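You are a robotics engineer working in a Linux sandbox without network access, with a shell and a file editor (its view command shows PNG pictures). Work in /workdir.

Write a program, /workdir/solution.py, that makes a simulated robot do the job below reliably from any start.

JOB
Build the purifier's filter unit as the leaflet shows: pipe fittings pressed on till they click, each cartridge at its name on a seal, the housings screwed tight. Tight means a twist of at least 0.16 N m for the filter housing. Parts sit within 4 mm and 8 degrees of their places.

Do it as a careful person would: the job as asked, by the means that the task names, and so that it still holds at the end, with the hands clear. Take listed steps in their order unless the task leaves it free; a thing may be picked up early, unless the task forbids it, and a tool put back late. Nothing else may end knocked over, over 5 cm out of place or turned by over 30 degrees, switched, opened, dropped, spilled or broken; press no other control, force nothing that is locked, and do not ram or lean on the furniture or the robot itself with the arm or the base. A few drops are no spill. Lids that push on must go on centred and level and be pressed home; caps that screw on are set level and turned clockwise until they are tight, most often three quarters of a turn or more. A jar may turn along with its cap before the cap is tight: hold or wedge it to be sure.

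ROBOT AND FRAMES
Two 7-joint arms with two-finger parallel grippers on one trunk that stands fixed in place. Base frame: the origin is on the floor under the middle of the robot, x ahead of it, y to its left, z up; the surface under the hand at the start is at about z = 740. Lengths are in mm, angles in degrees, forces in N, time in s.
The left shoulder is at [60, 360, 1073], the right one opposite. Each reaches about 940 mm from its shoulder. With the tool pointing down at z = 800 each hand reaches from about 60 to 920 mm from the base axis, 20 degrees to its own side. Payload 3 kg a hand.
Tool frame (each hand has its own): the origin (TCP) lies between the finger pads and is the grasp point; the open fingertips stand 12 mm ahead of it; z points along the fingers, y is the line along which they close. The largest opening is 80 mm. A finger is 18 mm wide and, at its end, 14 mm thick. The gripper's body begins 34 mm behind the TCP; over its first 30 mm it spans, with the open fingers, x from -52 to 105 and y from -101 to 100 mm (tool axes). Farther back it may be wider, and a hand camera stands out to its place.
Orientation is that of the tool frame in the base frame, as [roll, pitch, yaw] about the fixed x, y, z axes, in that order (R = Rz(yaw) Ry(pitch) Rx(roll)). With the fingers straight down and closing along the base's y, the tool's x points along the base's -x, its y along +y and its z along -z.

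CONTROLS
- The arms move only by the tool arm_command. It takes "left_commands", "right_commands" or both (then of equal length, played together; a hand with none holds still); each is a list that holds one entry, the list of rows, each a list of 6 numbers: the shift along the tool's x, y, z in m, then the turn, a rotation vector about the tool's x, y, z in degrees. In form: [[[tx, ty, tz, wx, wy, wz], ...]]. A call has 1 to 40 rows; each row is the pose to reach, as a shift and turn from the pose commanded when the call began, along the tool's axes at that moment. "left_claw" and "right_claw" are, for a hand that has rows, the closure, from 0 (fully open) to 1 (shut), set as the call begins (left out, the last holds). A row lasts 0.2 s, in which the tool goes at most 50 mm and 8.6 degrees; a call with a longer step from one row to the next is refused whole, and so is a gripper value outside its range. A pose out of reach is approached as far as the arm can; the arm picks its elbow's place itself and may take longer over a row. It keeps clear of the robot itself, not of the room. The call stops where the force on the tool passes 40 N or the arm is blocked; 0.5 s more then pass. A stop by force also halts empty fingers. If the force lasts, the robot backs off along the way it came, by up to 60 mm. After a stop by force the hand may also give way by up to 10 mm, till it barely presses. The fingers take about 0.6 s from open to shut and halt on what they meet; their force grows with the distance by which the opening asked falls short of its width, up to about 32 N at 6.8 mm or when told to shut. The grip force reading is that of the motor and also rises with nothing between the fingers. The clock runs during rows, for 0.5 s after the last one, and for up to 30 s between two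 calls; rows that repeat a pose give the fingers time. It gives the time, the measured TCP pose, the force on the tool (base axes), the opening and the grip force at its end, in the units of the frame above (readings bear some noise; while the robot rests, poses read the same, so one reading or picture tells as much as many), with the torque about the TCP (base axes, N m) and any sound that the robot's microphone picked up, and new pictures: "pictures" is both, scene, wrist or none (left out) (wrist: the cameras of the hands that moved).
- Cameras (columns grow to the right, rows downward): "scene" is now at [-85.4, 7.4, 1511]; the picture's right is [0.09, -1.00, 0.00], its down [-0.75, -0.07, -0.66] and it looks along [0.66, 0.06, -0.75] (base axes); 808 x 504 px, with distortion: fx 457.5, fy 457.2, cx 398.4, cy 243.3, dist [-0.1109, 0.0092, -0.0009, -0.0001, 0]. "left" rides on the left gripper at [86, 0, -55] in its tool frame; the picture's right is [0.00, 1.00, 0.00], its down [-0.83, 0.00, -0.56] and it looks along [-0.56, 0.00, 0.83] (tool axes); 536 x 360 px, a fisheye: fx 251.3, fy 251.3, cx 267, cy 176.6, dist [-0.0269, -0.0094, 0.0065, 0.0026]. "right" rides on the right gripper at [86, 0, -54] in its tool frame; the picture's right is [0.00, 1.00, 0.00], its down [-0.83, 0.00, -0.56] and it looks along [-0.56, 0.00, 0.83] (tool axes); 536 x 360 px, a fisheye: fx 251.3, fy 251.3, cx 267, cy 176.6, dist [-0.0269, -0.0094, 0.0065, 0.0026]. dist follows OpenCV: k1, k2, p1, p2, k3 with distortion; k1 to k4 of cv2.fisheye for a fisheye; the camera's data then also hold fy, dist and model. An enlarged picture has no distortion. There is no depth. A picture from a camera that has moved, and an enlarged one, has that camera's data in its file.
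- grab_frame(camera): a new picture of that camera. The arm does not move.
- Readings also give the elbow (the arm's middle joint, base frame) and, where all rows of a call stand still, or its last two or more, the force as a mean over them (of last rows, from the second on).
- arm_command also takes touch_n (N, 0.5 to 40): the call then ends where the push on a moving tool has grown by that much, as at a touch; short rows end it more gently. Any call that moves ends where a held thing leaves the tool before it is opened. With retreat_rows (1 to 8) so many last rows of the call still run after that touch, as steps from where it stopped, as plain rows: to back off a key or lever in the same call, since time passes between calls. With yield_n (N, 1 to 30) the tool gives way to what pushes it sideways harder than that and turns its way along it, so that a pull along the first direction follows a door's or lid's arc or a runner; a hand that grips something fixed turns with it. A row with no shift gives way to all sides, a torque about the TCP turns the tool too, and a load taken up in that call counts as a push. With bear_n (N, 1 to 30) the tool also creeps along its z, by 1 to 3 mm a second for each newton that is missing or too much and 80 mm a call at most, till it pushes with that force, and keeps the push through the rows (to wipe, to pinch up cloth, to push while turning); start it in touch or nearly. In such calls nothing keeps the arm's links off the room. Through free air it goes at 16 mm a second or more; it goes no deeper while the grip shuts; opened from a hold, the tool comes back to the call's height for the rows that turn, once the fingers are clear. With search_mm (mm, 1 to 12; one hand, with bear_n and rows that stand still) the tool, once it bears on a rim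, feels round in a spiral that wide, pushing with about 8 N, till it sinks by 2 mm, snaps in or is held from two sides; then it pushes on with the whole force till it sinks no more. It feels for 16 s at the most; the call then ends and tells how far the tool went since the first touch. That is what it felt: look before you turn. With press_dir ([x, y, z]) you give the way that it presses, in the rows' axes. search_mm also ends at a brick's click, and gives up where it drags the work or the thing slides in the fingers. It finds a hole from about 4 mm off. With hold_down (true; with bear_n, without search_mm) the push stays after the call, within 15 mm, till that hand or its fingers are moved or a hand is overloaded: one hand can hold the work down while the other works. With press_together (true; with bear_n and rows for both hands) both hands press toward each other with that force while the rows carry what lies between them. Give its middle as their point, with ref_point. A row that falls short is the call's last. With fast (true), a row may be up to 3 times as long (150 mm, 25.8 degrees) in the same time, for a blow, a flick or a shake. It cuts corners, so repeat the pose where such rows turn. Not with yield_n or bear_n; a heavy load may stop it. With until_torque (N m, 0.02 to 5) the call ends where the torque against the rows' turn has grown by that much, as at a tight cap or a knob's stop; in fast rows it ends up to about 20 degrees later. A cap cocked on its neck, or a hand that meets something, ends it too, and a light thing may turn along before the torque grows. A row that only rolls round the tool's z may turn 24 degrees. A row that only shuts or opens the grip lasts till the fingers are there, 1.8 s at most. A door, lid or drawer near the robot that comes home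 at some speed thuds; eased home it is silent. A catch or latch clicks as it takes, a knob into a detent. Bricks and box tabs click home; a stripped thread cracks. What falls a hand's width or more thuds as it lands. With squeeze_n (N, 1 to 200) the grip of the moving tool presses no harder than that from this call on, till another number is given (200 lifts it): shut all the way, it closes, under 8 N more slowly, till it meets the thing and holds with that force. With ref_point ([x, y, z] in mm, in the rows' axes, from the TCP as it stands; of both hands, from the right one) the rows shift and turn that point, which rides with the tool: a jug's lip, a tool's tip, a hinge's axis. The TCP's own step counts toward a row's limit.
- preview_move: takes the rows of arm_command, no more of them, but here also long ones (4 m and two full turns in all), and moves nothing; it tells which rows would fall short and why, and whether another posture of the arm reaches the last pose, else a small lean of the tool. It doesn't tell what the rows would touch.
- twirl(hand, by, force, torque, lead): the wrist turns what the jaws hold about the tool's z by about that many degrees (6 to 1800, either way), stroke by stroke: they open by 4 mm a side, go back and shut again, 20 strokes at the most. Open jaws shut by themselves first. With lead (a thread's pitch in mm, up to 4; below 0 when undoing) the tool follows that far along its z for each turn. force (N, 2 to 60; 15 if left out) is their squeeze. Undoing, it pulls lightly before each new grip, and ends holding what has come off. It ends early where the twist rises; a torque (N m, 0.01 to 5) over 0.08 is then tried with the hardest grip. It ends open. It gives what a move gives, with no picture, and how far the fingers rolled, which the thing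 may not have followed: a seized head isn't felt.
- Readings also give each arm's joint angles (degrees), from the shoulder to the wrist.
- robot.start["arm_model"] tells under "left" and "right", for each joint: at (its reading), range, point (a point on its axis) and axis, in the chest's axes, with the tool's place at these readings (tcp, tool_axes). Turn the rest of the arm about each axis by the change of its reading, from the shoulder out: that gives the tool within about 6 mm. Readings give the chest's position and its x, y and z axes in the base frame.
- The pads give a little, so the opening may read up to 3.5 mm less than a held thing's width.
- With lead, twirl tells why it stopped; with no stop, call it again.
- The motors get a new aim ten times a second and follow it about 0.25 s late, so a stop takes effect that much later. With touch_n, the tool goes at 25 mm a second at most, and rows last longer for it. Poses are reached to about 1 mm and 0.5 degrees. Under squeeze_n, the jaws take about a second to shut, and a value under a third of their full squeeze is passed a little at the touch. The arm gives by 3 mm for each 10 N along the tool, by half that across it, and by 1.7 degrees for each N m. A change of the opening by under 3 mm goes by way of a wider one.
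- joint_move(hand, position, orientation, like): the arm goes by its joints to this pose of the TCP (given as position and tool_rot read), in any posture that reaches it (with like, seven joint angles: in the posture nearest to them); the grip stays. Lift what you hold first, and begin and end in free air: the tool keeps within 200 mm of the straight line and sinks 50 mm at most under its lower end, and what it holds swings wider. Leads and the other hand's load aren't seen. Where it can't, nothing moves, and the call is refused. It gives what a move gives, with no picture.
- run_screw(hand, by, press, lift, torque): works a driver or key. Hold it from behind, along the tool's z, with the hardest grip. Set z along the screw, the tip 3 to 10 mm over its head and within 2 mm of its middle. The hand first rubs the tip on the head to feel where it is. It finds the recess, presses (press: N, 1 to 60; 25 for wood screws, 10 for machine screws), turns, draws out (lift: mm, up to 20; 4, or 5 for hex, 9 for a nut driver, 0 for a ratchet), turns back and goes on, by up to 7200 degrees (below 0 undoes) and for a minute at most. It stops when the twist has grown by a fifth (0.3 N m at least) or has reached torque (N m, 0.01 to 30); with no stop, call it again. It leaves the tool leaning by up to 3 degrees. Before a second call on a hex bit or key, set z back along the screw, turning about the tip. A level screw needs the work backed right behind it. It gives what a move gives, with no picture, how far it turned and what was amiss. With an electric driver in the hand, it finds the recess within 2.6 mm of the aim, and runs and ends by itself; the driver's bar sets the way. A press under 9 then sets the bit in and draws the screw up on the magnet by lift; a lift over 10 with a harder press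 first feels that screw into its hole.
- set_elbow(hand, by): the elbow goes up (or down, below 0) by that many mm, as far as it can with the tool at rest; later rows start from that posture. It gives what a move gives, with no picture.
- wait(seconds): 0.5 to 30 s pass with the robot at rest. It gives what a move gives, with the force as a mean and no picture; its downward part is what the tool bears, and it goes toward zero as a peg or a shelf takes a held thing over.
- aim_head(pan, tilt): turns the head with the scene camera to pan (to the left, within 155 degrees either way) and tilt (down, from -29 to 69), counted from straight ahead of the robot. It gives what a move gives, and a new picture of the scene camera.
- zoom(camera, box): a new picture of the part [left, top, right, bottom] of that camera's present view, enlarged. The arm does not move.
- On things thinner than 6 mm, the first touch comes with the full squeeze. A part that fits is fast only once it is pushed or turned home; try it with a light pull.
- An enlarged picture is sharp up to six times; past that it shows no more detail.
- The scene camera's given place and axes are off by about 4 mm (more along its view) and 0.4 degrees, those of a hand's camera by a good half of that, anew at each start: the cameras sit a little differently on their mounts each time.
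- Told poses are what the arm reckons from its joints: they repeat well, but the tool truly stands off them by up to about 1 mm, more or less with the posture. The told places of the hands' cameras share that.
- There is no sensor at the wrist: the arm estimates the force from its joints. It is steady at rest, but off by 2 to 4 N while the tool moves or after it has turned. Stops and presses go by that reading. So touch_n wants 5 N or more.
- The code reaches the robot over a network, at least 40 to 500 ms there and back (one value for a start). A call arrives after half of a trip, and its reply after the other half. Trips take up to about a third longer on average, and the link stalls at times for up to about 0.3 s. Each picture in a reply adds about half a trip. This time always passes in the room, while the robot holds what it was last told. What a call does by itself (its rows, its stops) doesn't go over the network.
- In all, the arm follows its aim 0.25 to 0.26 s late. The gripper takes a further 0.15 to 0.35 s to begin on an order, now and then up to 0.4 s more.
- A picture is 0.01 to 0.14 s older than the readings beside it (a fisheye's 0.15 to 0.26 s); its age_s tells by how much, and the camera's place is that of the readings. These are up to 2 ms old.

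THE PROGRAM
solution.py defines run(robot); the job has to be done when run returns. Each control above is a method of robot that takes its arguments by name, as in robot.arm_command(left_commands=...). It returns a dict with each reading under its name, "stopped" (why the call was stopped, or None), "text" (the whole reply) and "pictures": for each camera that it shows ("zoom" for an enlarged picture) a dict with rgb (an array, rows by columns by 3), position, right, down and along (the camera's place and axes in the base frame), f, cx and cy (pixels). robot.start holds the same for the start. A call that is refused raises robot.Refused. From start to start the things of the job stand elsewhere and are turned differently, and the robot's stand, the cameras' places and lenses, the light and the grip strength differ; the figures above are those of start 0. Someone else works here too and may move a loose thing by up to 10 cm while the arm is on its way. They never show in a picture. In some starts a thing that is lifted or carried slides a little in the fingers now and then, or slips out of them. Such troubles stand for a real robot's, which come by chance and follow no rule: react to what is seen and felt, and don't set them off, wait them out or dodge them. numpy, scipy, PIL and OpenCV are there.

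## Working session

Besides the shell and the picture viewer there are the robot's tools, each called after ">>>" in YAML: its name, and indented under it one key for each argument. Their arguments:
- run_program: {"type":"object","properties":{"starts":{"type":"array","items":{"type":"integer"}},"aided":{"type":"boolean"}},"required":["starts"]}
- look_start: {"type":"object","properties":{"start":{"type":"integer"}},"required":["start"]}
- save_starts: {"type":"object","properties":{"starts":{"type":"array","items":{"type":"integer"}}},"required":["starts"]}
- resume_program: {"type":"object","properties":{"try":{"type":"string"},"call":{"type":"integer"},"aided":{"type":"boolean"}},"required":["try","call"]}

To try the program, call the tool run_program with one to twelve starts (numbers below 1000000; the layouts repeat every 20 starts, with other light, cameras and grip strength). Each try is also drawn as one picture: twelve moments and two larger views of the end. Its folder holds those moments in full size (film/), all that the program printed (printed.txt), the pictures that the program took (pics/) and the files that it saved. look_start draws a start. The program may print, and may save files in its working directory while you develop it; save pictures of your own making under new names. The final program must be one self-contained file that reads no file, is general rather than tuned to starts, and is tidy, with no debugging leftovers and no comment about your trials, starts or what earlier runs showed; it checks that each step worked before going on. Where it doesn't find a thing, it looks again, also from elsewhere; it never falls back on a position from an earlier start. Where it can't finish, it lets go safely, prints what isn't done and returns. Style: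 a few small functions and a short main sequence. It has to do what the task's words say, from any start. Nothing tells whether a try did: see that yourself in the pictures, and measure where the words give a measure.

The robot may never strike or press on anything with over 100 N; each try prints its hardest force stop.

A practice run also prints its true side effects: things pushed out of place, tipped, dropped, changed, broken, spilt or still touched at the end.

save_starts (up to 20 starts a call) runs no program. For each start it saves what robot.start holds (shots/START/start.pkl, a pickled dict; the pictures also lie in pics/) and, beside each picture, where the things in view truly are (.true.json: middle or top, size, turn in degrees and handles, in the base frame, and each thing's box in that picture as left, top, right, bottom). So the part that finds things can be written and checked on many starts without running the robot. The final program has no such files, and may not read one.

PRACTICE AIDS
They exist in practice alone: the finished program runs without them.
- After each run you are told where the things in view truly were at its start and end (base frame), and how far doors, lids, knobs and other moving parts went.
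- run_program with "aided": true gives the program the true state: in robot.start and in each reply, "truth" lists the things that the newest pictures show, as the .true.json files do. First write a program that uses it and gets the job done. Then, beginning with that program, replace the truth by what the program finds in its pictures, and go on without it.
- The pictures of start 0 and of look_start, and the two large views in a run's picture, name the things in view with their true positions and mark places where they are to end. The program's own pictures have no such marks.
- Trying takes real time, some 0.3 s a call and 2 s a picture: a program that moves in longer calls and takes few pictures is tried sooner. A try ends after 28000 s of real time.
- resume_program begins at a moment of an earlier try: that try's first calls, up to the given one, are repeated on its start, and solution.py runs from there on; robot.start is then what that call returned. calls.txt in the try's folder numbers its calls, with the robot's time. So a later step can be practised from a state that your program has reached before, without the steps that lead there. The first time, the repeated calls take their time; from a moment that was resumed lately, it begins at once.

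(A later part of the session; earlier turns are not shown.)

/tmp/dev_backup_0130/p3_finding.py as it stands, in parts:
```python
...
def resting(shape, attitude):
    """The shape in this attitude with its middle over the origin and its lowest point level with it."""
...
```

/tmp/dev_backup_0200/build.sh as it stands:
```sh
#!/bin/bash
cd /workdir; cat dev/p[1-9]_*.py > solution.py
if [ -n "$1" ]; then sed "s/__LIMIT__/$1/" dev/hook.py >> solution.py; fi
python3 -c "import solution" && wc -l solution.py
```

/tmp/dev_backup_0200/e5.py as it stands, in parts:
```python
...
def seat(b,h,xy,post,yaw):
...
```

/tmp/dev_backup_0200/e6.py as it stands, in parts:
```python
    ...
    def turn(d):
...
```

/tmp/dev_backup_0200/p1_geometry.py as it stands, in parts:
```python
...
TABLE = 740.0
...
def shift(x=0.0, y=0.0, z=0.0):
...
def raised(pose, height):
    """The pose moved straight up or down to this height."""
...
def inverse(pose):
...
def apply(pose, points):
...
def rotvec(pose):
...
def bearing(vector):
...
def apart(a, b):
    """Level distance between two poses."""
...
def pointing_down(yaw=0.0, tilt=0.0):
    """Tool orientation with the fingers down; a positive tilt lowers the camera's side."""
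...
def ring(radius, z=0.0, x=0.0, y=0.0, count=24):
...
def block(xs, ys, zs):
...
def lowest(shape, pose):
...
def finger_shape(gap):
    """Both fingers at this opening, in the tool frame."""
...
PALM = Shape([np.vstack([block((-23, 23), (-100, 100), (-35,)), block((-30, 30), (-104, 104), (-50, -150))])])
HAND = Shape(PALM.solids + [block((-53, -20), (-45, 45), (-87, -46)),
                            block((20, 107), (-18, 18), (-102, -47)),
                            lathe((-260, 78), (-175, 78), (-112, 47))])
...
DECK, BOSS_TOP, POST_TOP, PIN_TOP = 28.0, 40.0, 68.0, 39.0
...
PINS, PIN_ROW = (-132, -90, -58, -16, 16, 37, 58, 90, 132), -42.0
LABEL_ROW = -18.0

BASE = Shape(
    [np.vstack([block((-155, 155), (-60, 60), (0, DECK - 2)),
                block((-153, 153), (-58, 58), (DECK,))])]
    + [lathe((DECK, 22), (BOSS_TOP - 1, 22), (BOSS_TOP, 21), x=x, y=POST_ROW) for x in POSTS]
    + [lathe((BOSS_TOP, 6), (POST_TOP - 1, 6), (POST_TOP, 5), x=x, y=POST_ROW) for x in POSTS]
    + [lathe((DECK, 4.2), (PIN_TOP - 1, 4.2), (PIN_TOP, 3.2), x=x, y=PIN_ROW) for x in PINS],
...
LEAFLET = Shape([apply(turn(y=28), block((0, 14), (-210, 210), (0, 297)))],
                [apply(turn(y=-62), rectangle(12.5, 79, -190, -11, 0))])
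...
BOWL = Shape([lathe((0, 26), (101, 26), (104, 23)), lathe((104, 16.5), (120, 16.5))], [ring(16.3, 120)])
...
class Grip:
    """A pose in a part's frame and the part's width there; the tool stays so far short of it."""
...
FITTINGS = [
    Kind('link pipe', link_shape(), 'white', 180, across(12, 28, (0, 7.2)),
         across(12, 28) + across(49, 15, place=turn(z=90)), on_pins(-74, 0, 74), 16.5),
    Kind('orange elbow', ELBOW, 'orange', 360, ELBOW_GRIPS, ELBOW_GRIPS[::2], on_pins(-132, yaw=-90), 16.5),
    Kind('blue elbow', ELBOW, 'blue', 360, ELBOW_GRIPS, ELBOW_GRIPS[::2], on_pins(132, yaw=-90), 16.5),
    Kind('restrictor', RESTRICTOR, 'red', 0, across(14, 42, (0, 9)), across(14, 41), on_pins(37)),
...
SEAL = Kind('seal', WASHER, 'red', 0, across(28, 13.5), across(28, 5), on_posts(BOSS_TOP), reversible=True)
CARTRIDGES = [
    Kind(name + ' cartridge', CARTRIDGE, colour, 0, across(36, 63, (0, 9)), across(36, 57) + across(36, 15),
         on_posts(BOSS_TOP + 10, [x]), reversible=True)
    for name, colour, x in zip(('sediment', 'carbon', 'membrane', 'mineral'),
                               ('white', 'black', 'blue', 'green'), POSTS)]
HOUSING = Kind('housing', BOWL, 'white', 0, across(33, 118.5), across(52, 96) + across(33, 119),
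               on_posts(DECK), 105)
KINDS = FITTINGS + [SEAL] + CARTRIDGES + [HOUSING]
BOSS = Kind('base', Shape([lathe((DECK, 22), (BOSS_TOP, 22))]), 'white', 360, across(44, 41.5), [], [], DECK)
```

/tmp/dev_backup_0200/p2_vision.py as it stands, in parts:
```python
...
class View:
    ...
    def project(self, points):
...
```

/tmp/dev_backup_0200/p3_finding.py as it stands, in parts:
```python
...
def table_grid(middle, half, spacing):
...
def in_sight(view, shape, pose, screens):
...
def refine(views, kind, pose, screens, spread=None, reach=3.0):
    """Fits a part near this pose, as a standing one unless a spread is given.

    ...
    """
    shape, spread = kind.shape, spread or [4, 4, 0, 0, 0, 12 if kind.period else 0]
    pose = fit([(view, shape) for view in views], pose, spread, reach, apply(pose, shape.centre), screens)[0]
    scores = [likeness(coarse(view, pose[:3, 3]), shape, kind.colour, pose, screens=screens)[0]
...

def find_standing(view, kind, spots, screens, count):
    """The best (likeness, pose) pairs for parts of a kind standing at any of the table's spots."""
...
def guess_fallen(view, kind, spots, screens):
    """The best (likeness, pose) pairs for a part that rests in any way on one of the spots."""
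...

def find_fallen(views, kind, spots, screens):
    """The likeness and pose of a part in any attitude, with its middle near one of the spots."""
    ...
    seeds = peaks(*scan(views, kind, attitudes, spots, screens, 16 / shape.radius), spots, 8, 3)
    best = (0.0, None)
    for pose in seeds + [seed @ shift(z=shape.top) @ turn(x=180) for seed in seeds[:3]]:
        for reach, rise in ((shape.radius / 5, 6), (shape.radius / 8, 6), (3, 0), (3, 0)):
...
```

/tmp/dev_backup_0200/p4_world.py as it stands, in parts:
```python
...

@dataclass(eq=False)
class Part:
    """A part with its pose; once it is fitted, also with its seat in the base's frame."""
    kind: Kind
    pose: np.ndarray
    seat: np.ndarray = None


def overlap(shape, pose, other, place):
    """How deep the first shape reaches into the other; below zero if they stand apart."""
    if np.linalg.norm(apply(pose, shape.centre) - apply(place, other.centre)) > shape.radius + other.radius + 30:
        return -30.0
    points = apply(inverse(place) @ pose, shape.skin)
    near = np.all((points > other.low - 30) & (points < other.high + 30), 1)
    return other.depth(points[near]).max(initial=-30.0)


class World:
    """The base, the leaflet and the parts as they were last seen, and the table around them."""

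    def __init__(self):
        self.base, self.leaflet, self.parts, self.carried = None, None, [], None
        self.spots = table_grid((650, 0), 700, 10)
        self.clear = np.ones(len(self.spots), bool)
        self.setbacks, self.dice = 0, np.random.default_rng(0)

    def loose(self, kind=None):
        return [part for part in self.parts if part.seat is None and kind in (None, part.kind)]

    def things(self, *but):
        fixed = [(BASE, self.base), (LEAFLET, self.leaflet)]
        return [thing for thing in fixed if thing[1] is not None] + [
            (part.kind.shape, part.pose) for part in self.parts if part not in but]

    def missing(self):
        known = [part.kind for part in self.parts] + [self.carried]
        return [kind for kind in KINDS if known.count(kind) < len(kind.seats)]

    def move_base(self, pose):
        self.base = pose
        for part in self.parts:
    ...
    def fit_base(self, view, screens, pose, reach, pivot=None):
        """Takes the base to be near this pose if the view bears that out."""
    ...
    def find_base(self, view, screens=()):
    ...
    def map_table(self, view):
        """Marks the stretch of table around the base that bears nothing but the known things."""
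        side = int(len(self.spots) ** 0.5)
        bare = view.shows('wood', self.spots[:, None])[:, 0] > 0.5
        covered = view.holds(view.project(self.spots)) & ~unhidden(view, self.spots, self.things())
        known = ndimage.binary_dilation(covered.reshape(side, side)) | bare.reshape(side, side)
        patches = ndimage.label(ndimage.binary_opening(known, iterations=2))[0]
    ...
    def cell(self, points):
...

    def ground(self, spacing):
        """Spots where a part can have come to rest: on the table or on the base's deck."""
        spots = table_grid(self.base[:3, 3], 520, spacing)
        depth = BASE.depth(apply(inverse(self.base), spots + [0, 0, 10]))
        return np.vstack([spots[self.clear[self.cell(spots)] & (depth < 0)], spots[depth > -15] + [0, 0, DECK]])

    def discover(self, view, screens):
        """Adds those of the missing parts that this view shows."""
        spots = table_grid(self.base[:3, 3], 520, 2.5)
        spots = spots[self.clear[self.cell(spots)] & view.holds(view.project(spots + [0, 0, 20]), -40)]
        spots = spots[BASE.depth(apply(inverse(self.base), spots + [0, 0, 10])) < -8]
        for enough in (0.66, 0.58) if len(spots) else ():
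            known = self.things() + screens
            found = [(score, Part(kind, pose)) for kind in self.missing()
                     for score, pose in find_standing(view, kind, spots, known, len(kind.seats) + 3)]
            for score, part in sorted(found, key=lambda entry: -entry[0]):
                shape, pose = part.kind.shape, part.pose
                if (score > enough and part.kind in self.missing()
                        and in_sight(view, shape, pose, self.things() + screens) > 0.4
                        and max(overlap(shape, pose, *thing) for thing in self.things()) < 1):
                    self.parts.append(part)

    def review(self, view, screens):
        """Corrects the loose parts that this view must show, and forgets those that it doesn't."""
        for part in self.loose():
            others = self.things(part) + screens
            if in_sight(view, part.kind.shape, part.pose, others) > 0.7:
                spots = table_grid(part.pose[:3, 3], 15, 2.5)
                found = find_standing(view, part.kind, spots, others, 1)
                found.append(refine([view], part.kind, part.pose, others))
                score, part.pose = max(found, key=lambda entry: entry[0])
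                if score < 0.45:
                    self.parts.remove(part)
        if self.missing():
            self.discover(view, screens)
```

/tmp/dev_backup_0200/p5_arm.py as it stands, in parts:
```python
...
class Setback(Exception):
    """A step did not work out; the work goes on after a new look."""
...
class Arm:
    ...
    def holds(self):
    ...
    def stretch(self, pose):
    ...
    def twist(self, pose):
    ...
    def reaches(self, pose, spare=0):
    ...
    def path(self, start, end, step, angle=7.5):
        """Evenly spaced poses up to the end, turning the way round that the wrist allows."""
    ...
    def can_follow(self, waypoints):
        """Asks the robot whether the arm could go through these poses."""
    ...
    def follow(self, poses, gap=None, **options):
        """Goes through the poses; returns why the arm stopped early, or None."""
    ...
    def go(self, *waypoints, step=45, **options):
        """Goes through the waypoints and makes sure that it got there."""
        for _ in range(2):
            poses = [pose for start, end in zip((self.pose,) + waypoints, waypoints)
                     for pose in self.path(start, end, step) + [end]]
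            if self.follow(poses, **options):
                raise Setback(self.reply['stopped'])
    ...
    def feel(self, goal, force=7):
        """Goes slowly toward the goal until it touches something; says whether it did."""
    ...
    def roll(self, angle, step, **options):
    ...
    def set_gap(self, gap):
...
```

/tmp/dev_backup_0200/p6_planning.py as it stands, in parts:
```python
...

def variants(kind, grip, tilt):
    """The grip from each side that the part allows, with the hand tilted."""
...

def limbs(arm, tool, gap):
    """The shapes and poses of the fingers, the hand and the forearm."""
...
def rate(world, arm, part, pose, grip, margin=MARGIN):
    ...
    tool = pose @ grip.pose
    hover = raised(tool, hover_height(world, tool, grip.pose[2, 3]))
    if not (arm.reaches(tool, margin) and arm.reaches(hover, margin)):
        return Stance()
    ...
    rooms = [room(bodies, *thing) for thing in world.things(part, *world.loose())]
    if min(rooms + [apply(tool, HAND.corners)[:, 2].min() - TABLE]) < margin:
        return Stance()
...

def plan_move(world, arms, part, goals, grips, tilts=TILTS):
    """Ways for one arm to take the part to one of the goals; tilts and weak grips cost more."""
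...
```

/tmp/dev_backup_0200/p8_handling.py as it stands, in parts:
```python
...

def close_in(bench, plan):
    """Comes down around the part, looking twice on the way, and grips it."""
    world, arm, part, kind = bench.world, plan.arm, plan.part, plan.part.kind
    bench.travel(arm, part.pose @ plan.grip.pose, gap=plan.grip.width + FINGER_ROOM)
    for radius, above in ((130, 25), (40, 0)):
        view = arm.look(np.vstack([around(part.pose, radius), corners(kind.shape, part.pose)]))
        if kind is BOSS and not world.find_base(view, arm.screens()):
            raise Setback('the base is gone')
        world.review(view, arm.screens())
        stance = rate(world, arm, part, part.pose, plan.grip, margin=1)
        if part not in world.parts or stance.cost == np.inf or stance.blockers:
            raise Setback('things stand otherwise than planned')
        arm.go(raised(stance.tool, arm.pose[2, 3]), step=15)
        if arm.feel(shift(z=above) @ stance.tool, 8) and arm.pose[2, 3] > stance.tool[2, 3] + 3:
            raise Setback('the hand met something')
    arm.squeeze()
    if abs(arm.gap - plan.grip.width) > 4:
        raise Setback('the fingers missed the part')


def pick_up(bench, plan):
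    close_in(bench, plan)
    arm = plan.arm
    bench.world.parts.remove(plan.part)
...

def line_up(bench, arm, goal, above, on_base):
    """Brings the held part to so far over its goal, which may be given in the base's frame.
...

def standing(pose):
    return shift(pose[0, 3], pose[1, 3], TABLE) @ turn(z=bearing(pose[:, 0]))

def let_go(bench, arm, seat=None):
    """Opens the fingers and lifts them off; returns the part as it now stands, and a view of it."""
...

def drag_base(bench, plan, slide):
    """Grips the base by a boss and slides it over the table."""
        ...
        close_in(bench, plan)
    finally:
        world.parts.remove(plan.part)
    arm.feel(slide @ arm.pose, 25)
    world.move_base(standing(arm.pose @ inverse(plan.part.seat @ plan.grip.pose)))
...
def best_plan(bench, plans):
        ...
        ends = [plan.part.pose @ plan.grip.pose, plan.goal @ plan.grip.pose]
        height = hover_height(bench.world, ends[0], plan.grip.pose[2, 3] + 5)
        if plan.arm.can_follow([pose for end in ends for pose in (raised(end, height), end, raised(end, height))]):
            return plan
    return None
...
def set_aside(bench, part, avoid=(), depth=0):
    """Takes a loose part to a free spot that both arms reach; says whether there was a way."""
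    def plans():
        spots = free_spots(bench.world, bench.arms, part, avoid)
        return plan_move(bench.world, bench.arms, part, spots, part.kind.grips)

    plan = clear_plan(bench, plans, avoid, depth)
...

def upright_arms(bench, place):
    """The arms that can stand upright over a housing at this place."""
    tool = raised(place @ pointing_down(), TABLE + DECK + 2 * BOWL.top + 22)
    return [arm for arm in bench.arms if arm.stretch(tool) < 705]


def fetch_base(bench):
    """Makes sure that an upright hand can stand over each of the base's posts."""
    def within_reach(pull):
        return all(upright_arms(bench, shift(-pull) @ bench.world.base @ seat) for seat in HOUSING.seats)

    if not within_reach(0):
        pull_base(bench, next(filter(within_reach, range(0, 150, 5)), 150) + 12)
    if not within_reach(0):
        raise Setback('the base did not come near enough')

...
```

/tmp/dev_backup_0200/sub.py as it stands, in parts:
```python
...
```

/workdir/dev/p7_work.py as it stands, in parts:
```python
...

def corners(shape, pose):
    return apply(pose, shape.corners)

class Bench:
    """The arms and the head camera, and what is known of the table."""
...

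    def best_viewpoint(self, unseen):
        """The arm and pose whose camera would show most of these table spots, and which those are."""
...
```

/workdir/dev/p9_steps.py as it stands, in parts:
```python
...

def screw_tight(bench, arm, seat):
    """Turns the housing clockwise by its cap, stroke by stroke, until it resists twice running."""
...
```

```bash
cd /workdir/dev; cat > /tmp/e1.py <<'EOF'
exec(open('/workdir/dev/sub.py').read())
cut('p7_work.py','def corners(','class Bench','')
cut('p8_handling.py','def standing(','def let_go','')

# ---- world
cut('p4_world.py','@dataclass(eq=False)\nclass Part','class World','''@dataclass(eq=False)
class Part:
    """A part with its pose; once it is fitted, also with its seat in the base's frame."""
    kind: Kind
    pose: np.ndarray
    seat: np.ndarray = None

    @property
    def middle(self):
        return apply(self.pose, self.kind.shape.centre)

    @property
    def astray(self):
        """Whether it is neither fitted nor standing on the table."""
        return self.seat is None and not np.allclose(self.pose, standing(self.pose), atol=0.01)


@dataclass(eq=False)
class Guess:
    """A part as it may lie, with its likeness; the eye is known till it has had a close look."""
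    score: float
    part: Part
    eye: np.ndarray = None


def leaning(kind, pose):
    """The angle by which a part in this pose is off upright."""
    up = abs(pose[2, 2]) if kind.reversible else pose[2, 2]
    return np.degrees(np.arccos(np.clip(up, -1, 1)))


def settled(kind, pose, limit):
    """The pose made upright if it leans by less than the limit, and set on the table if near it."""
    if kind.reversible and pose[2, 2] < 0:
        pose = pose @ shift(z=kind.shape.top) @ turn(x=180)
    if leaning(kind, pose) > limit:
        return pose
    return standing(pose) if pose[2, 3] < TABLE + 20 else raised(standing(pose), pose[2, 3])


def overlap(shape, pose, other, place):
    """How deep the first shape reaches into the other; below zero if they stand apart."""
    distance = np.linalg.norm(apply(pose, shape.centre) - apply(place, other.centre))
    if distance > shape.radius + other.radius + 30:
        return -30.0
    points = apply(inverse(place) @ pose, shape.skin)
    near = np.all((points > other.low - 30) & (points < other.high + 30), 1)
    return other.depth(points[near]).max(initial=-30.0)


''')
sub('p4_world.py',
('''        self.base, self.leaflet, self.parts, self.carried = None, None, [], None
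        self.spots = table_grid((650, 0), 700, 10)
        self.clear = np.ones(len(self.spots), bool)
''','''        self.base, self.leaflet, self.carried = None, None, None
        self.parts, self.forgotten = [], []
        self.spots = table_grid((650, 0), 700, 10)
        self.side = int(len(self.spots) ** 0.5)
        self.clear = np.ones(len(self.spots), bool)
'''),
('''    def move_base(self, pose):''','''    def forget(self, part):
        self.parts.remove(part)
        self.forgotten.append(part)

    def doubt(self, part):
        """What is taken off a likeness where such a part has been sought in vain before."""
        return 0.08 * sum(old.kind is part.kind and np.linalg.norm(old.middle - part.middle) < 12
                          for old in self.forgotten)

    def intrusion(self, part, things):
        return max(overlap(part.kind.shape, part.pose, *thing) for thing in things)

    def move_base(self, pose):'''),
('''        side = int(len(self.spots) ** 0.5)
        bare =''','''        side = self.side
        bare ='''),
('''        side = int(len(self.spots) ** 0.5)
        cells = np.clip(np.round((points - self.spots[0])[:, :2] / 10), 0, side - 1).astype(int)
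        return cells @ [side, 1]
''','''        cells = np.clip(np.round((points - self.spots[0])[:, :2] / 10), 0, self.side - 1)
        return cells.astype(int) @ [self.side, 1]

    def skyline(self):
        """For each cell of the table, the height of the tallest thing on it or close by."""
        heights = np.where(self.clear, TABLE, TABLE + BOWL.top)
        for shape, pose in self.things():
            if shape is not LEAFLET:
                points = apply(pose, shape.skin)
                np.maximum.at(heights, self.cell(points), points[:, 2])
        return ndimage.maximum_filter(heights.reshape(self.side, -1), 5).ravel()
'''))
cut('p4_world.py','    def ground(',None,'''    def ground(self, spacing):
        """Spots where a part can come to rest: those on the table and those on the base's deck."""
        spots = table_grid(self.base[:3, 3], 520, spacing)
        depth = BASE.depth(apply(inverse(self.base), spots + [0, 0, 10]))
        return spots[self.clear[self.cell(spots)] & (depth < -5)], spots[depth > -15] + [0, 0, DECK]

    def discover(self, view, screens):
        """Adds those of the missing parts that this view shows standing on the table."""
        spots = self.ground(2.5)[0]
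        spots = spots[view.holds(view.project(spots + [0, 0, 20]), -40)]
        for enough in (0.66, 0.58) if len(spots) else ():
            known = self.things() + screens
            found = [Guess(score, Part(kind, pose)) for kind in self.missing()
                     for score, pose in find_standing(view, kind, spots, known, len(kind.seats) + 3)]
            for guess in sorted(found, key=lambda guess: -guess.score):
                part, known = guess.part, self.things()
                if (guess.score - self.doubt(part) > enough and part.kind in self.missing()
                        and in_sight(view, part.kind.shape, part.pose, known + screens) > 0.4
                        and self.intrusion(part, known) < 1):
                    self.parts.append(part)

    def review(self, view, screens):
        """Corrects the loose parts that this view must show, and forgets those that it doesn't."""
        for part in self.loose():
            kind, others = part.kind, self.things(part) + screens
            if in_sight(view, kind.shape, part.pose, others) > 0.7:
                found = [refine([view], kind, part.pose, others)]
                if not part.astray:
                    found += find_standing(view, kind, table_grid(part.middle, 15, 2.5), others, 1)
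                score, pose = max(found, key=lambda entry: entry[0])
                if score > (0.3 if part.astray else 0.45):
                    part.pose = pose
                else:
                    self.forget(part)
        if self.missing():
            self.discover(view, screens)

    def add_guesses(self, guesses, view, screens):
        """Adds to the guesses what this view suggests about missing parts that have fallen."""
        others = [(part.kind.shape, part.pose) for part in self.parts]
        for kind in self.missing():
            spots = np.vstack(self.ground(max(2.5, kind.shape.radius / 12)))
            for score, pose in guess_fallen(view, kind, spots, self.things() + screens):
                part = Part(kind, pose)
                guess = Guess(score - self.doubt(part), part, view.eye)
                rivals = [old for old in guesses if old.part.kind is kind
                          and np.linalg.norm(old.part.middle - part.middle) < 0.8 * kind.shape.radius]
                if (all(old.eye is not None and old.score < guess.score for old in rivals)
                        and self.intrusion(part, others) < 6):
                    guesses[:] = [old for old in guesses if old not in rivals] + [guess]

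    def settle_guess(self, guess, views):
        """Finds from close views how far along the line of sight a guessed part lies, and how."""
        kind, middle, step = guess.part.kind, guess.part.middle, guess.part.kind.shape.radius / 8
        ray = (guess.eye - middle) / (guess.eye - middle)[2]
        line = middle + np.outer(np.arange(TABLE + 5, TABLE + 140, step) - middle[2], ray)
        spots = (line[:, None] + block([-step, 0, step], [-step, 0, step], [0])).reshape(-1, 3)
        score, pose = find_fallen(views, kind, spots, guess.part.pose, self.things())
        guess.part, guess.eye = Part(kind, settled(kind, pose, 8)), None
        guess.score = score - self.doubt(guess.part)
        guess.score -= 0.03 * max(0, self.intrusion(guess.part, self.things()) - 6)
''')
sub('p3_finding.py',
('def find_fallen(views, kind, spots, screens):','def find_fallen(views, kind, spots, guess, screens):'),
('''    best = (0.0, None)
    for pose in seeds + [seed''','''    best = (0.0, guess)
    for pose in seeds + [guess] + [seed'''),
('''    shape, spread = kind.shape, spread or [4, 4, 0, 0, 0, 12 if kind.period else 0]
''','''    shape, spread = kind.shape, spread or [4, 4, 0, 0, 0, 12 if kind.period or pose[2, 2] < 0.9 else 0]
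'''),
('''Fits a part near this pose, as a standing one unless a spread is given.''','''Fits a part near this pose, keeping its height and lean unless a spread is given.'''))

# ---- arm
sub('p5_arm.py',
('''            poses = [pose for start, end in zip((self.pose,) + waypoints, waypoints)
                     for pose in self.path(start, end, step) + [end]]
            if self.follow(poses, **options):''','''            poses = [pose for start, end in zip((self.pose,) + waypoints, waypoints)
                     for pose in self.path(start, end, step)]
            if self.follow(poses + poses[-1:], **options):'''))

# ---- planning
cut('p6_planning.py','def variants(','def limbs(','''def upright_grips(kind, grips, tilts):
    """Groups of grips on an upright part, from each side that it allows, each group with its cost."""
    yaws = range(0, 360, 180 if kind.period else 15)
    for grip, tilt in product(grips, tilts):
        tips = 12 * np.cos(np.radians(tilt)) + 9 * np.sin(np.radians(abs(tilt)))
        place = raised(grip.pose, max(grip.pose[2, 3], kind.ledge + tips + 1.5))
        poses = [place @ pointing_down(yaw, tilt) @ shift(z=-grip.short) for yaw in yaws]
        yield abs(tilt) + 35 * grips.index(grip), [Grip(pose, grip.width) for pose in poses]


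def fallen_grips(part):
    """Groups of grips on a fallen part, with the fingers closing level, each group with its cost."""
    kind, floor = part.kind, lowest(part.kind.shape, part.pose) + 1.5
    for hold, tilt, lift in product(kind.holds, (0, -20, 20, -35, -50), (0, 5)):
        place, groups = part.pose @ hold.pose, {}
        line = place[:3, 1] if kind.period else np.cross(place[:3, 2], [0, 0, 1])
        for yaw in bearing(line) - 90 + np.arange(0, 360, 20):
            tool = shift(*place[:3, 3]) @ pointing_down(yaw, tilt)
            tool = shift(z=lift + max(0, floor - lowest(finger_shape(0), tool))) @ tool
            along = abs(tool[:3, 1] @ place[:3, :3]).clip(0, 1)
            skew = np.degrees(np.arccos(along[1]) if kind.period else np.arcsin(along[2]))
            if skew < 28 and tool[2, 3] - place[2, 3] < 14:
                cost = abs(tilt) / 4 + 5 * lift + 20 * round(skew / 7)
                groups.setdefault(cost, []).append(Grip(inverse(part.pose) @ tool, hold.width))
        yield from groups.items()


def landings(kind, grip):
    """The best two ways to leave a held part on the floor at the origin, with their costs.

    It is to stand upright, or nearly so; failing that it is laid flat, to be gripped anew.
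    """
    options = []
    for tilt in range(-70, 71):
        pose = resting(kind.shape, pointing_down(0, tilt) @ inverse(grip.pose))
        tool, lean = pose @ grip.pose, leaning(kind, pose)
        drop = max(0, 0.5 - lowest(finger_shape(0), tool), MARGIN + 2 - lowest(HAND, tool))
        if drop < 10 and (lean < 20 or abs(lean - 90) < 30):
            cost = 2 * lean if lean < 20 else 150 + 2 * apply(pose, kind.shape.centre)[2]
            options.append((cost + 4 * drop + abs(tilt) / 4, tilt, shift(z=drop) @ pose))
    options.sort(key=lambda option: option[0])
    others = [option for option in options if abs(option[1]) < abs(options[0][1]) - 10]
    return [(cost, pose) for cost, _, pose in options[:1] + others[:1]]


def onto(seat, kind):
    """The goals at which a part sits on this seat, whatever the grip."""
    return lambda grip: [(0, seat @ turn(z=yaw)) for yaw in range(0, 360, kind.period or 15)]


def onto_table(spots, kind):
    """The goals on these spots of the table that a given grip allows."""
    return lambda grip: [(cost, spot @ turn(z=yaw) @ pose) for cost, pose in landings(kind, grip)
                         for spot in spots for yaw in range(0, 360, 30)]


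def hover_height(world, tool, hanging=12):
    """The height from which the hand, and what hangs so far below it, pass over every part."""
    tops = [corners(part.kind.shape, part.pose)[:, 2].max() for part in world.parts]
    return max(tops + [TABLE + BOWL.top]) + 18 + max(hanging, tool[2, 3] - lowest(HAND, tool))


''')
sub('p6_planning.py',
('''    hover = raised(tool, hover_height(world, tool, grip.pose[2, 3]))
''','''    hover = raised(tool, hover_height(world, tool, tool[2, 3] - lowest(part.kind.shape, pose)))
'''),
('''    if min(rooms + [apply(tool, HAND.corners)[:, 2].min() - TABLE]) < margin:''',
 '''    if min(rooms + [lowest(*body) - TABLE for body in bodies[:2]]) < margin:'''))
cut('p6_planning.py','def plan_move(',None,'''def best_goal(world, arm, part, grip, goals):
    """The cheapest stance that leaves the part at one of the (cost, pose) goals."""
    best = Stance()
    for cost, pose in goals:
        stance = rate(world, arm, part, pose, grip) if cost < best.cost else Stance()
        best = cheapest([best, replace(stance, cost=stance.cost + cost)], best)
    return best


def plan_move(world, arms, part, grips, goals):
    """Ways for one arm to take the part by one of the grips to one of the goals for that grip."""
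    plans, margin = [], 0 if part.astray else MARGIN
    for (extra, group), arm in product(grips, arms):
        limit = cheapest(plans, Plan()).cost + 20 - extra
        if limit < 20 or room([(HAND, group[0].pose)], part.kind.shape, np.eye(4)) < 3:
            continue
        picks = [(rate(world, arm, part, part.pose, grip, margin), grip) for grip in group]
        for pick, grip in sorted(picks, key=lambda entry: entry[0].cost)[:1 if len(group) > 4 else 2]:
            place = best_goal(world, arm, part, grip, goals(grip)) if pick.cost < limit else Stance()
            if place.cost < np.inf:
                cost = pick.cost + place.cost + extra + 0.03 * apart(pick.tool, place.tool)
                goal = place.tool @ inverse(grip.pose)
                plans.append(Plan(cost, arm, part, grip, goal, pick.blockers + place.blockers))
    return plans


def free_spots(world, arms, part, avoid=()):
    """A few places on bare table that both arms reach, as far as can be from all other things."""
    space = 10 * ndimage.distance_transform_edt(world.clear.reshape(world.side, -1)).ravel()
    for shape, pose in world.things(part) + list(avoid):
        away = cKDTree(apply(pose, shape.skin)[:, :2]).query(world.spots[:, :2])[0]
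        space = np.minimum(space, away + (25 if shape.top < 40 else 0))
    far = np.max([np.hypot(*(world.spots - arm.shoulder)[:, :2].T) for arm in arms], 0)
    merit = np.minimum(space, 140) - 0.5 * np.maximum(far - 690, 0)
    merit[(space < part.kind.shape.high[0] + 42) | (world.spots[:, 0] < 320)] = -np.inf
    poses = []
    while len(poses) < 3 and merit.max() > -np.inf:
        best = world.spots[merit.argmax()]
        poses.append(shift(*best))
        merit[np.linalg.norm(world.spots - best, axis=1) < 90] = -np.inf
    return poses


def passing_height(world, arm, tool, skyline):
    """How high the tool has to be here: an empty hand stays high, a part just clears things."""
    def bodies(pose):
        load = [(arm.load.kind.shape, pose @ arm.load.pose)] if arm.load else []
        return limbs(arm, pose, arm.gap if load else 80) + load

    height = hover_height(world, tool)
    if arm.load:
        points = np.vstack([apply(pose, shape.skin) for shape, pose in bodies(tool)])
        height = tool[2, 3] + 18 + (skyline[world.cell(points)] - points[:, 2]).max()
    while (world.leaflet is not None and height < 1200
           and room(bodies(raised(tool, height)), LEAFLET, world.leaflet) < 8):
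        height += 20
    return height


def route(world, arm, goal):
    """Waypoints up, across and to over the goal; the corners are given twice, to keep them sharp."""
    skyline = world.skyline()
    start, end = (raised(pose, max(pose[2, 3], passing_height(world, arm, pose, skyline)))
                  for pose in (arm.pose, goal))
    poses = [start] + arm.path(start, end, 30)
    heights = [max(pose[2, 3], passing_height(world, arm, pose, skyline)) for pose in poses]
    poses = list(map(raised, poses, ndimage.maximum_filter1d(heights, 3)))
    return poses[:1] + poses + poses[-1:] + [end]
''')
EOF
python3 /tmp/e1.py; grep -n "variants\|plan_move\|free_spots" p[789]*.py
```

```text
p8_handling.py:123:            spots = [spot @ turn(z=yaw) for spot in free_spots(world, bench.arms, arm.load)
p8_handling.py:162:        spots = free_spots(bench.world, bench.arms, part, avoid)
p8_handling.py:163:        return plan_move(bench.world, bench.arms, part, spots, part.kind.grips)
p8_handling.py:186:            for plan in plan_move(world, bench.arms, boss, [boss.pose], BOSS.grips):
p8_handling.py:221:        return [plan for part in parts for plan in plan_move(world, arms, part, [place], kind.grips[:1], TILTS[:5])]
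```

```bash
cd /workdir/dev; cat > /tmp/e2.py <<'EOF'
exec(open('/workdir/dev/sub.py').read())
sub('p6_planning.py',
('cost = 2 * lean if lean < 20 else 150 + 2 * apply(pose, kind.shape.centre)[2]','cost = 3 * lean if lean < 20 else 150 + 2 * apply(pose, kind.shape.centre)[2]'))
cut('p7_work.py','    def best_viewpoint(',None,'''    def viewpoints(self, points):
        """Yields the arms and poses for a look from above, each with which of the points would show."""
        world = self.world
        places = product((-250, -120, 0, 100), range(-300, 301, 100), range(0, 360, 90))
        for (x, y, yaw), arm in product(places, self.arms):
            tool = shift(x, y, 250) @ shift(*world.base[:3, 3]) @ pointing_down(yaw)
            if arm.reaches(tool, 10) and room(limbs(arm, tool, 80), LEAFLET, world.leaflet) > 15:
                view = View(np.empty((400, 400)), tool @ arm.eye, 300, (200, 200))
                screens = world.things() + [(finger_shape(80), tool), (PALM, tool)]
                yield arm, tool, unhidden(view, points, screens)

    def sweep(self):
        """Yields views with their screens: the head's, then the hands' of what the head can't see."""
        world, view = self.world, self.overview()
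        if not world.find_base(view):
            raise Setback('the base is not in sight')
        yield view, []
        spots = np.vstack(world.ground(25))
        spots = spots[np.abs(spots - world.base[:3, 3]).max(1) <= 400]
        spots = spots[np.all([shape.depth(apply(inverse(pose), spots + [0, 0, 8])) < -7
                              for shape, pose in world.things()], 0)]
        spots = spots[:, None] + ring(10, 8, count=4)
        unseen = spots[~unhidden(view, spots.reshape(-1, 3), world.things()).reshape(-1, 4).all(1)]
        for _ in range(10):
            options = [(arm, tool, shown.reshape(-1, 4).all(1))
                       for arm, tool, shown in self.viewpoints(unseen.reshape(-1, 3))]
            arm, tool, shown = max(options, key=lambda option: option[2].sum())
            if shown.any():
                self.travel(arm, tool, gap=80)
                yield arm.look(unseen[shown].reshape(-1, 3)), arm.screens()
            unseen = unseen[~shown] if shown.any() and not shown.all() else spots

    def circle(self, part):
        """Views of the place where a part may lie, from three sides."""
        def merit(arm, tool, shown):
            way = (tool @ arm.eye)[:3, 3] - part.middle
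            cosines = [(view.eye - part.middle) @ way / np.linalg.norm(view.eye - part.middle) for view in views]
            spread = np.degrees(np.arccos(min(1, max(cosines, default=0) / np.linalg.norm(way))))
            return 100 * shown.mean() + min(spread, 45) - np.linalg.norm(way) / 8 - apart(arm.pose, tool) / 60

        shape, views = part.kind.shape, []
        options = list(self.viewpoints(apply(part.pose, shape.core)))
        for _ in range(3):
            arm, tool, _ = max(options, key=lambda option: merit(*option))
            self.travel(arm, tool, gap=80)
            views.append(arm.look(part.middle + ring(shape.radius + 30, count=8)))
        return views

    def follow_up(self, guesses, promising, enough):
        """Looks closely at the most promising guesses, and takes those that are good enough."""
        world = self.world
        for guess in sorted(guesses, key=lambda guess: -guess.score)[:8]:
            if guess.part.kind in world.missing() and guess.part not in world.parts:
                if guess.eye is not None and guess.score > promising:
                    world.settle_guess(guess, self.circle(guess.part))
                others = [(part.kind.shape, part.pose) for part in world.parts]
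                if guess.eye is None and guess.score > enough and world.intrusion(guess.part, others) < 9:
                    world.parts.append(guess.part)

    def find_all(self):
        """Finds the missing parts; after a setback, also those that have fallen."""
        world, guesses = self.world, []
        for view, screens in self.sweep():
            world.review(view, screens)
            if world.setbacks:
                world.add_guesses(guesses, view, screens)
                self.follow_up(guesses, 0.62, 0.62)
            if not world.missing():
                return
        self.follow_up(guesses, 0.3, 0.62)
        self.follow_up(guesses, 1.0, 0.42)
        if world.missing():
            raise Setback('not found: ' + ', '.join(kind.name for kind in world.missing()))
''')
sub('p4_world.py',('return max(overlap(part.kind.shape, part.pose, *thing) for thing in things)','return max((overlap(part.kind.shape, part.pose, *thing) for thing in things), default=-30.0)'))

cut('p8_handling.py','def close_in(','def pick_up','''def close_in(bench, plan):
    """Comes down around the part, looking twice on the way, and grips it."""
    world, arm, part, kind = bench.world, plan.arm, plan.part, plan.part.kind
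    bench.travel(arm, part.pose @ plan.grip.pose, gap=plan.grip.width + FINGER_ROOM)
    for radius, above in ((130, 25), (40, 0)):
        view = arm.look(np.vstack([around(part.pose, radius), corners(kind.shape, part.pose)]))
        if kind is BOSS and not world.find_base(view, arm.screens()):
            raise Setback('the base is gone')
        world.review(view, arm.screens())
        stance = rate(world, arm, part, part.pose, plan.grip, margin=-3 if part.astray else 1)
        if part not in world.parts or stance.cost == np.inf or stance.blockers:
            raise Setback('things stand otherwise than planned')
        arm.go(raised(stance.tool, arm.pose[2, 3]), step=15)
        if arm.feel(shift(z=above) @ stance.tool, 8) and arm.pose[2, 3] > stance.tool[2, 3] + 4:
            world.forget(part)
            raise Setback('the hand met something')
    arm.squeeze()
    if abs(arm.gap - plan.grip.width) > (7 if part.astray else 4):
        world.forget(part)
        raise Setback('the fingers missed the part')


''')
cut('p8_handling.py','def line_up(','def drag_base','''def check_base(world, arm, view, pivot):
    """Makes sure that the base is about where it was, and learns its place more exactly."""
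    before = world.base
    if not (world.fit_base(view, arm.screens(), before, 3, pivot) or world.find_base(view, arm.screens())):
        arm.go(raised(arm.pose, TABLE + 280))
        world.find_base(arm.look(around(before, 250)), arm.screens())
    elif apart(world.base, before) < 12:
        return
    raise Setback('the base is not where it was')


def line_up(bench, arm, goal, above, on_base):
    """Brings the held part to so far over its goal, which may be given in the base's frame.

    Returns the tool pose at which the part would be at the goal.
    """
    world, shape = bench.world, arm.load.kind.shape

    def place():
        return world.base @ goal if on_base else goal

    bench.travel(arm, shift(z=above + 10) @ place() @ arm.grip.pose)
    for radius in (120, 55):
        view = arm.look(np.vstack([around(place(), radius), corners(shape, arm.pose @ arm.load.pose)]))
        measure_load(arm, view)
        if on_base:
            check_base(world, arm, view, place()[:3, 3])
        world.review(view, arm.screens())
        stance = rate(world, arm, arm.load, place(), arm.grip, margin=1 if on_base else -2)
        if stance.cost == np.inf or stance.blockers:
            raise Setback('the way down is blocked')
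        arm.go(raised(stance.tool, arm.pose[2, 3]), step=15)
        if radius > 100 and arm.feel(shift(z=above) @ stance.tool, 8):
            raise Setback('the part met something')
    return stance.tool


def let_go(bench, arm, seat=None):
    """Opens the fingers and lifts them off; returns the part as it now stands, and a view of it."""
    world, kind = bench.world, arm.load.kind
    part = Part(kind, settled(kind, arm.pose @ arm.load.pose, 25) if seat is None else world.base @ seat, seat)
    arm.set_gap(arm.width + FINGER_ROOM)
    arm.load = world.carried = None
    world.parts.append(part)
    arm.go(shift(z=30) @ arm.pose, step=15)
    return part, arm.look(np.vstack([around(part.pose, 50), corners(kind.shape, part.pose)]))


def put_down(bench, arm, spot):
    tool = line_up(bench, arm, spot, 12, on_base=False)
    arm.feel(shift(z=-2) @ tool, 5)
    bench.world.review(let_go(bench, arm)[1], arm.screens())


''')
sub('p8_handling.py',
('''    finally:
        world.parts.remove(plan.part)
''','''    finally:
        world.parts = [part for part in world.parts if part is not plan.part]
'''),
('''            spots = [spot @ turn(z=yaw) for spot in free_spots(world, bench.arms, arm.load)
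                     for yaw in range(0, 360, arm.load.kind.period or 30)]
            put_down(bench, arm, min(spots, key=lambda spot: rate(world, arm, arm.load, spot, arm.grip).cost))
''','''            goals = onto_table(free_spots(world, [arm], arm.load), arm.load.kind)(arm.grip)
            stance = best_goal(world, arm, arm.load, arm.grip, goals)
            if stance.tool is None:
                raise Setback('there is no room to set the part down')
            put_down(bench, arm, stance.tool @ arm.load.pose)
'''),
('''        height = hover_height(bench.world, ends[0], plan.grip.pose[2, 3] + 5)
        if plan.arm.can_follow([pose for end in ends for pose in (raised(end, height), end, raised(end, height))]):
''','''        height = hover_height(bench.world, ends[0], plan.part.kind.shape.top)
        if plan.arm.can_follow([raised(end, z) for end in ends for z in (height, end[2, 3], height)]):
'''),
('''    """Takes a loose part to a free spot that both arms reach; says whether there was a way."""
    def plans():
        spots = free_spots(bench.world, bench.arms, part, avoid)
        return plan_move(bench.world, bench.arms, part, spots, part.kind.grips)
''','''    """Stands a loose part on a free spot that both arms reach; says whether there was a way."""
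    world, kind = bench.world, part.kind

    def plans():
        grips = fallen_grips(part) if part.pose[2, 2] < 0.999 else upright_grips(kind, kind.grips, TILTS)
        goals = onto_table(free_spots(world, bench.arms, part, avoid), kind)
        return plan_move(world, bench.arms, part, grips, goals) if part in world.parts else []
'''),
('''            for plan in plan_move(world, bench.arms, boss, [boss.pose], BOSS.grips):
''','''            grips = upright_grips(BOSS, BOSS.grips, TILTS)
            for plan in plan_move(world, bench.arms, boss, grips, onto(boss.pose, BOSS)):
'''),
('''        return [plan for part in parts for plan in plan_move(world, arms, part, [place], kind.grips[:1], TILTS[:5])]
''','''        grips = list(upright_grips(kind, kind.grips[:1], TILTS[:5]))
        return [plan for part in parts for plan in plan_move(world, arms, part, grips, onto(place, kind))]
'''),
('''def upright_arms(bench, place):
    """The arms that can stand upright over a housing at this place."""
    tool = raised(place @ pointing_down(), TABLE + DECK + 2 * BOWL.top + 22)
    return [arm for arm in bench.arms if arm.stretch(tool) < 705]
''','''def restore_order(bench):
    """Finds every part, and stands up those that have fallen."""
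    world = bench.world
    for _ in range(6):
        if world.missing():
            bench.find_all()
        astray = [part for part in world.parts if part.astray]
        if not astray:
            return
        if not any(set_aside(bench, part) for part in astray):
            pull_base(bench, 45)
    raise Setback('a part does not stay upright')


def upright_arms(bench, place, stretch=712):
    """The arms that can stand upright over a housing at this place."""
    tool = raised(place @ pointing_down(), TABLE + DECK + 2 * BOWL.top + 22)
    return [arm for arm in bench.arms if arm.stretch(tool) < stretch]
'''),
('''    def within_reach(pull):
        return all(upright_arms(bench, shift(-pull) @ bench.world.base @ seat) for seat in HOUSING.seats)

    if not within_reach(0):
        pull_base(bench, next(filter(within_reach, range(0, 150, 5)), 150) + 12)
    if not within_reach(0):
''','''    def within_reach(pull, stretch=702):
        base = shift(-pull) @ bench.world.base
        return all(upright_arms(bench, base @ seat, stretch) for seat in HOUSING.seats)

    if not within_reach(0):
        pull_base(bench, next(filter(within_reach, range(0, 150, 5)), 150) + 12)
    if not within_reach(0, 707):
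'''))
cut('p9_steps.py','def screw_tight(',None,'''def check_seat(world, part, view, screens):
    """Makes sure that the view shows the part all the way down on its seat."""
    shape = part.kind.shape
    world.fit_base(view, screens, world.base, 3, part.pose[:3, 3])
    screens = world.things(part) + screens
    spread = [0.5, 0.5, 5, 0, 0, 6 if part.kind.period else 0]
    pose, support = fit([(view, shape)], part.pose, spread, 6, screens=screens)
    print('   seat', part.kind.name, (inverse(part.pose) @ pose)[:3, 3].round(1), rotvec(inverse(part.pose) @ pose).round(1), round(support, 2), round(in_sight(view, shape, part.pose, screens), 2))
    return support > 0.45 and pose[2, 3] - part.pose[2, 3] < 5


def install(bench, kind, seat):
    """Brings a part of this kind to its seat and presses it on; returns the arm that did it."""
    world, plan = bench.world, plan_fitting(bench, kind, seat)
    arm, goal = plan.arm, inverse(world.base) @ plan.goal
    pick_up(bench, plan)
    entry = (POST_TOP if kind is SEAL or kind in CARTRIDGES else BOSS_TOP) - seat[2, 3]
    tool = line_up(bench, arm, goal, entry + 7, on_base=True)
    arm.heard = ''
    push_on(arm, tool, 20 if kind in FITTINGS else 7, 10 if kind is HOUSING else 3.5)
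    if kind in FITTINGS and 'snap' not in arm.heard:
        raise Setback('no click was heard')
    part, view = let_go(bench, arm, goal)
    if kind is not HOUSING and not check_seat(world, part, view, arm.screens()):
        world.forget(part)
        raise Setback(f'the {kind.name} is not on its seat')
    return part


def turn_till_tight(arm, cap):
    """Turns a cap clockwise, stroke by stroke, until it resists twice running."""
    resisted, width = False, HOUSING.grips[0].width
    for _ in range(12):
        arm.set_gap(width + 10)
        arm.go(shift(*cap[:2, 3], max(arm.pose[2, 3], cap[2, 3]) + 0.5) @ pointing_down(arm.yaw), step=10)
        if (arm.twist(arm.pose) < -60 or not resisted) and arm.roll(arm.twist(arm.pose) - 140, 22):
            raise Setback('the hand met something while turning back')
        arm.squeeze()
        if abs(arm.gap - width) > 4:
            raise Setback('the fingers missed the cap')
        start = arm.twist(arm.pose)
        stopped = bool(arm.roll(start + 140, 15, bear_n=6, until_torque=0.3))
        if stopped and resisted and start - arm.twist(arm.pose) < 40:
            return
        resisted = stopped
    raise Setback('the housing does not get tight')


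def screw_tight(bench, part):
    """Screws down a housing that has been set on its thread."""
    world, grip = bench.world, HOUSING.grips[0]
    arm = min(upright_arms(bench, part.pose, 722), key=lambda arm: apart(arm.pose, part.pose), default=None)
    if arm is None:
        pull_base(bench, 45)
        raise Setback('the housing was out of reach')
    over = shift(*apply(part.pose, grip.pose[:3, 3])) @ pointing_down(arm.yaw)
    if apart(arm.pose, over) > 30:
        bench.travel(arm, over, gap=grip.width + FINGER_ROOM)
        check_base(world, arm, arm.look(around(part.pose, 120)), part.pose[:3, 3])
    cap = part.pose @ grip.pose
    arm.go(shift(*cap[:2, 3], arm.pose[2, 3]) @ pointing_down(arm.yaw), step=15)
    arm.feel(raised(arm.pose, cap[2, 3] + THREAD), 8)
    turn_till_tight(arm, cap)
    arm.set_gap(grip.width + FINGER_ROOM)
    arm.go(shift(z=30) @ arm.pose, step=15)
    if not check_seat(world, part, arm.look(corners(BOWL, part.pose)), arm.screens()):
        raise Setback('the housing is not all the way down')


def persist(bench, step, *arguments):
    """Does a step, and again after each setback, several times at most."""
    world = bench.world
    for world.setbacks in range(10):
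        try:
            recover(bench)
            if world.leaflet is None:
                bench.first_survey()
            if world.setbacks:
                bench.find_all()
            restore_order(bench)
            return step(bench, *arguments)
        except (Setback, bench.robot.Refused) as setback:
            print('setback:', setback)
    raise Setback('too many setbacks')


def withdraw(bench):
    """Sets down what is still held, and takes the hands clear."""
    for _ in range(4):
        try:
            recover(bench)
            return bench.park(bench.arms)
        except (Setback, bench.robot.Refused) as setback:
            print('setback:', setback)


def run(robot):
    bench = Bench(robot)
    to_do = [(kind, seat) for kind in KINDS for seat in kind.seats]
    try:
        persist(bench, fetch_base)
        while to_do:
            part = persist(bench, install, *to_do[0])
            if part.kind is HOUSING:
                persist(bench, screw_tight, part)
            print('fitted:', to_do.pop(0)[0].name)
    except Setback as setback:
        print(f'stopped ({setback}); not fitted:', ', '.join(kind.name for kind, _ in to_do))
    finally:
        withdraw(bench)
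''')
sub('p5_arm.py',('''    @property
    def gap(self):''','''    @property
    def yaw(self):
        return bearing(self.pose[:, 1]) - 90

    @property
    def gap(self):'''))
sub('p1_geometry.py',('LABEL_ROW = -18.0\n','LABEL_ROW, THREAD = -18.0, 8.0\n'))
EOF
python3 /tmp/e2.py; cd ..; dev/build.sh 99; python3 -m pyflakes solution.py 2>/dev/null | head
```

```text
1815 solution.py
```

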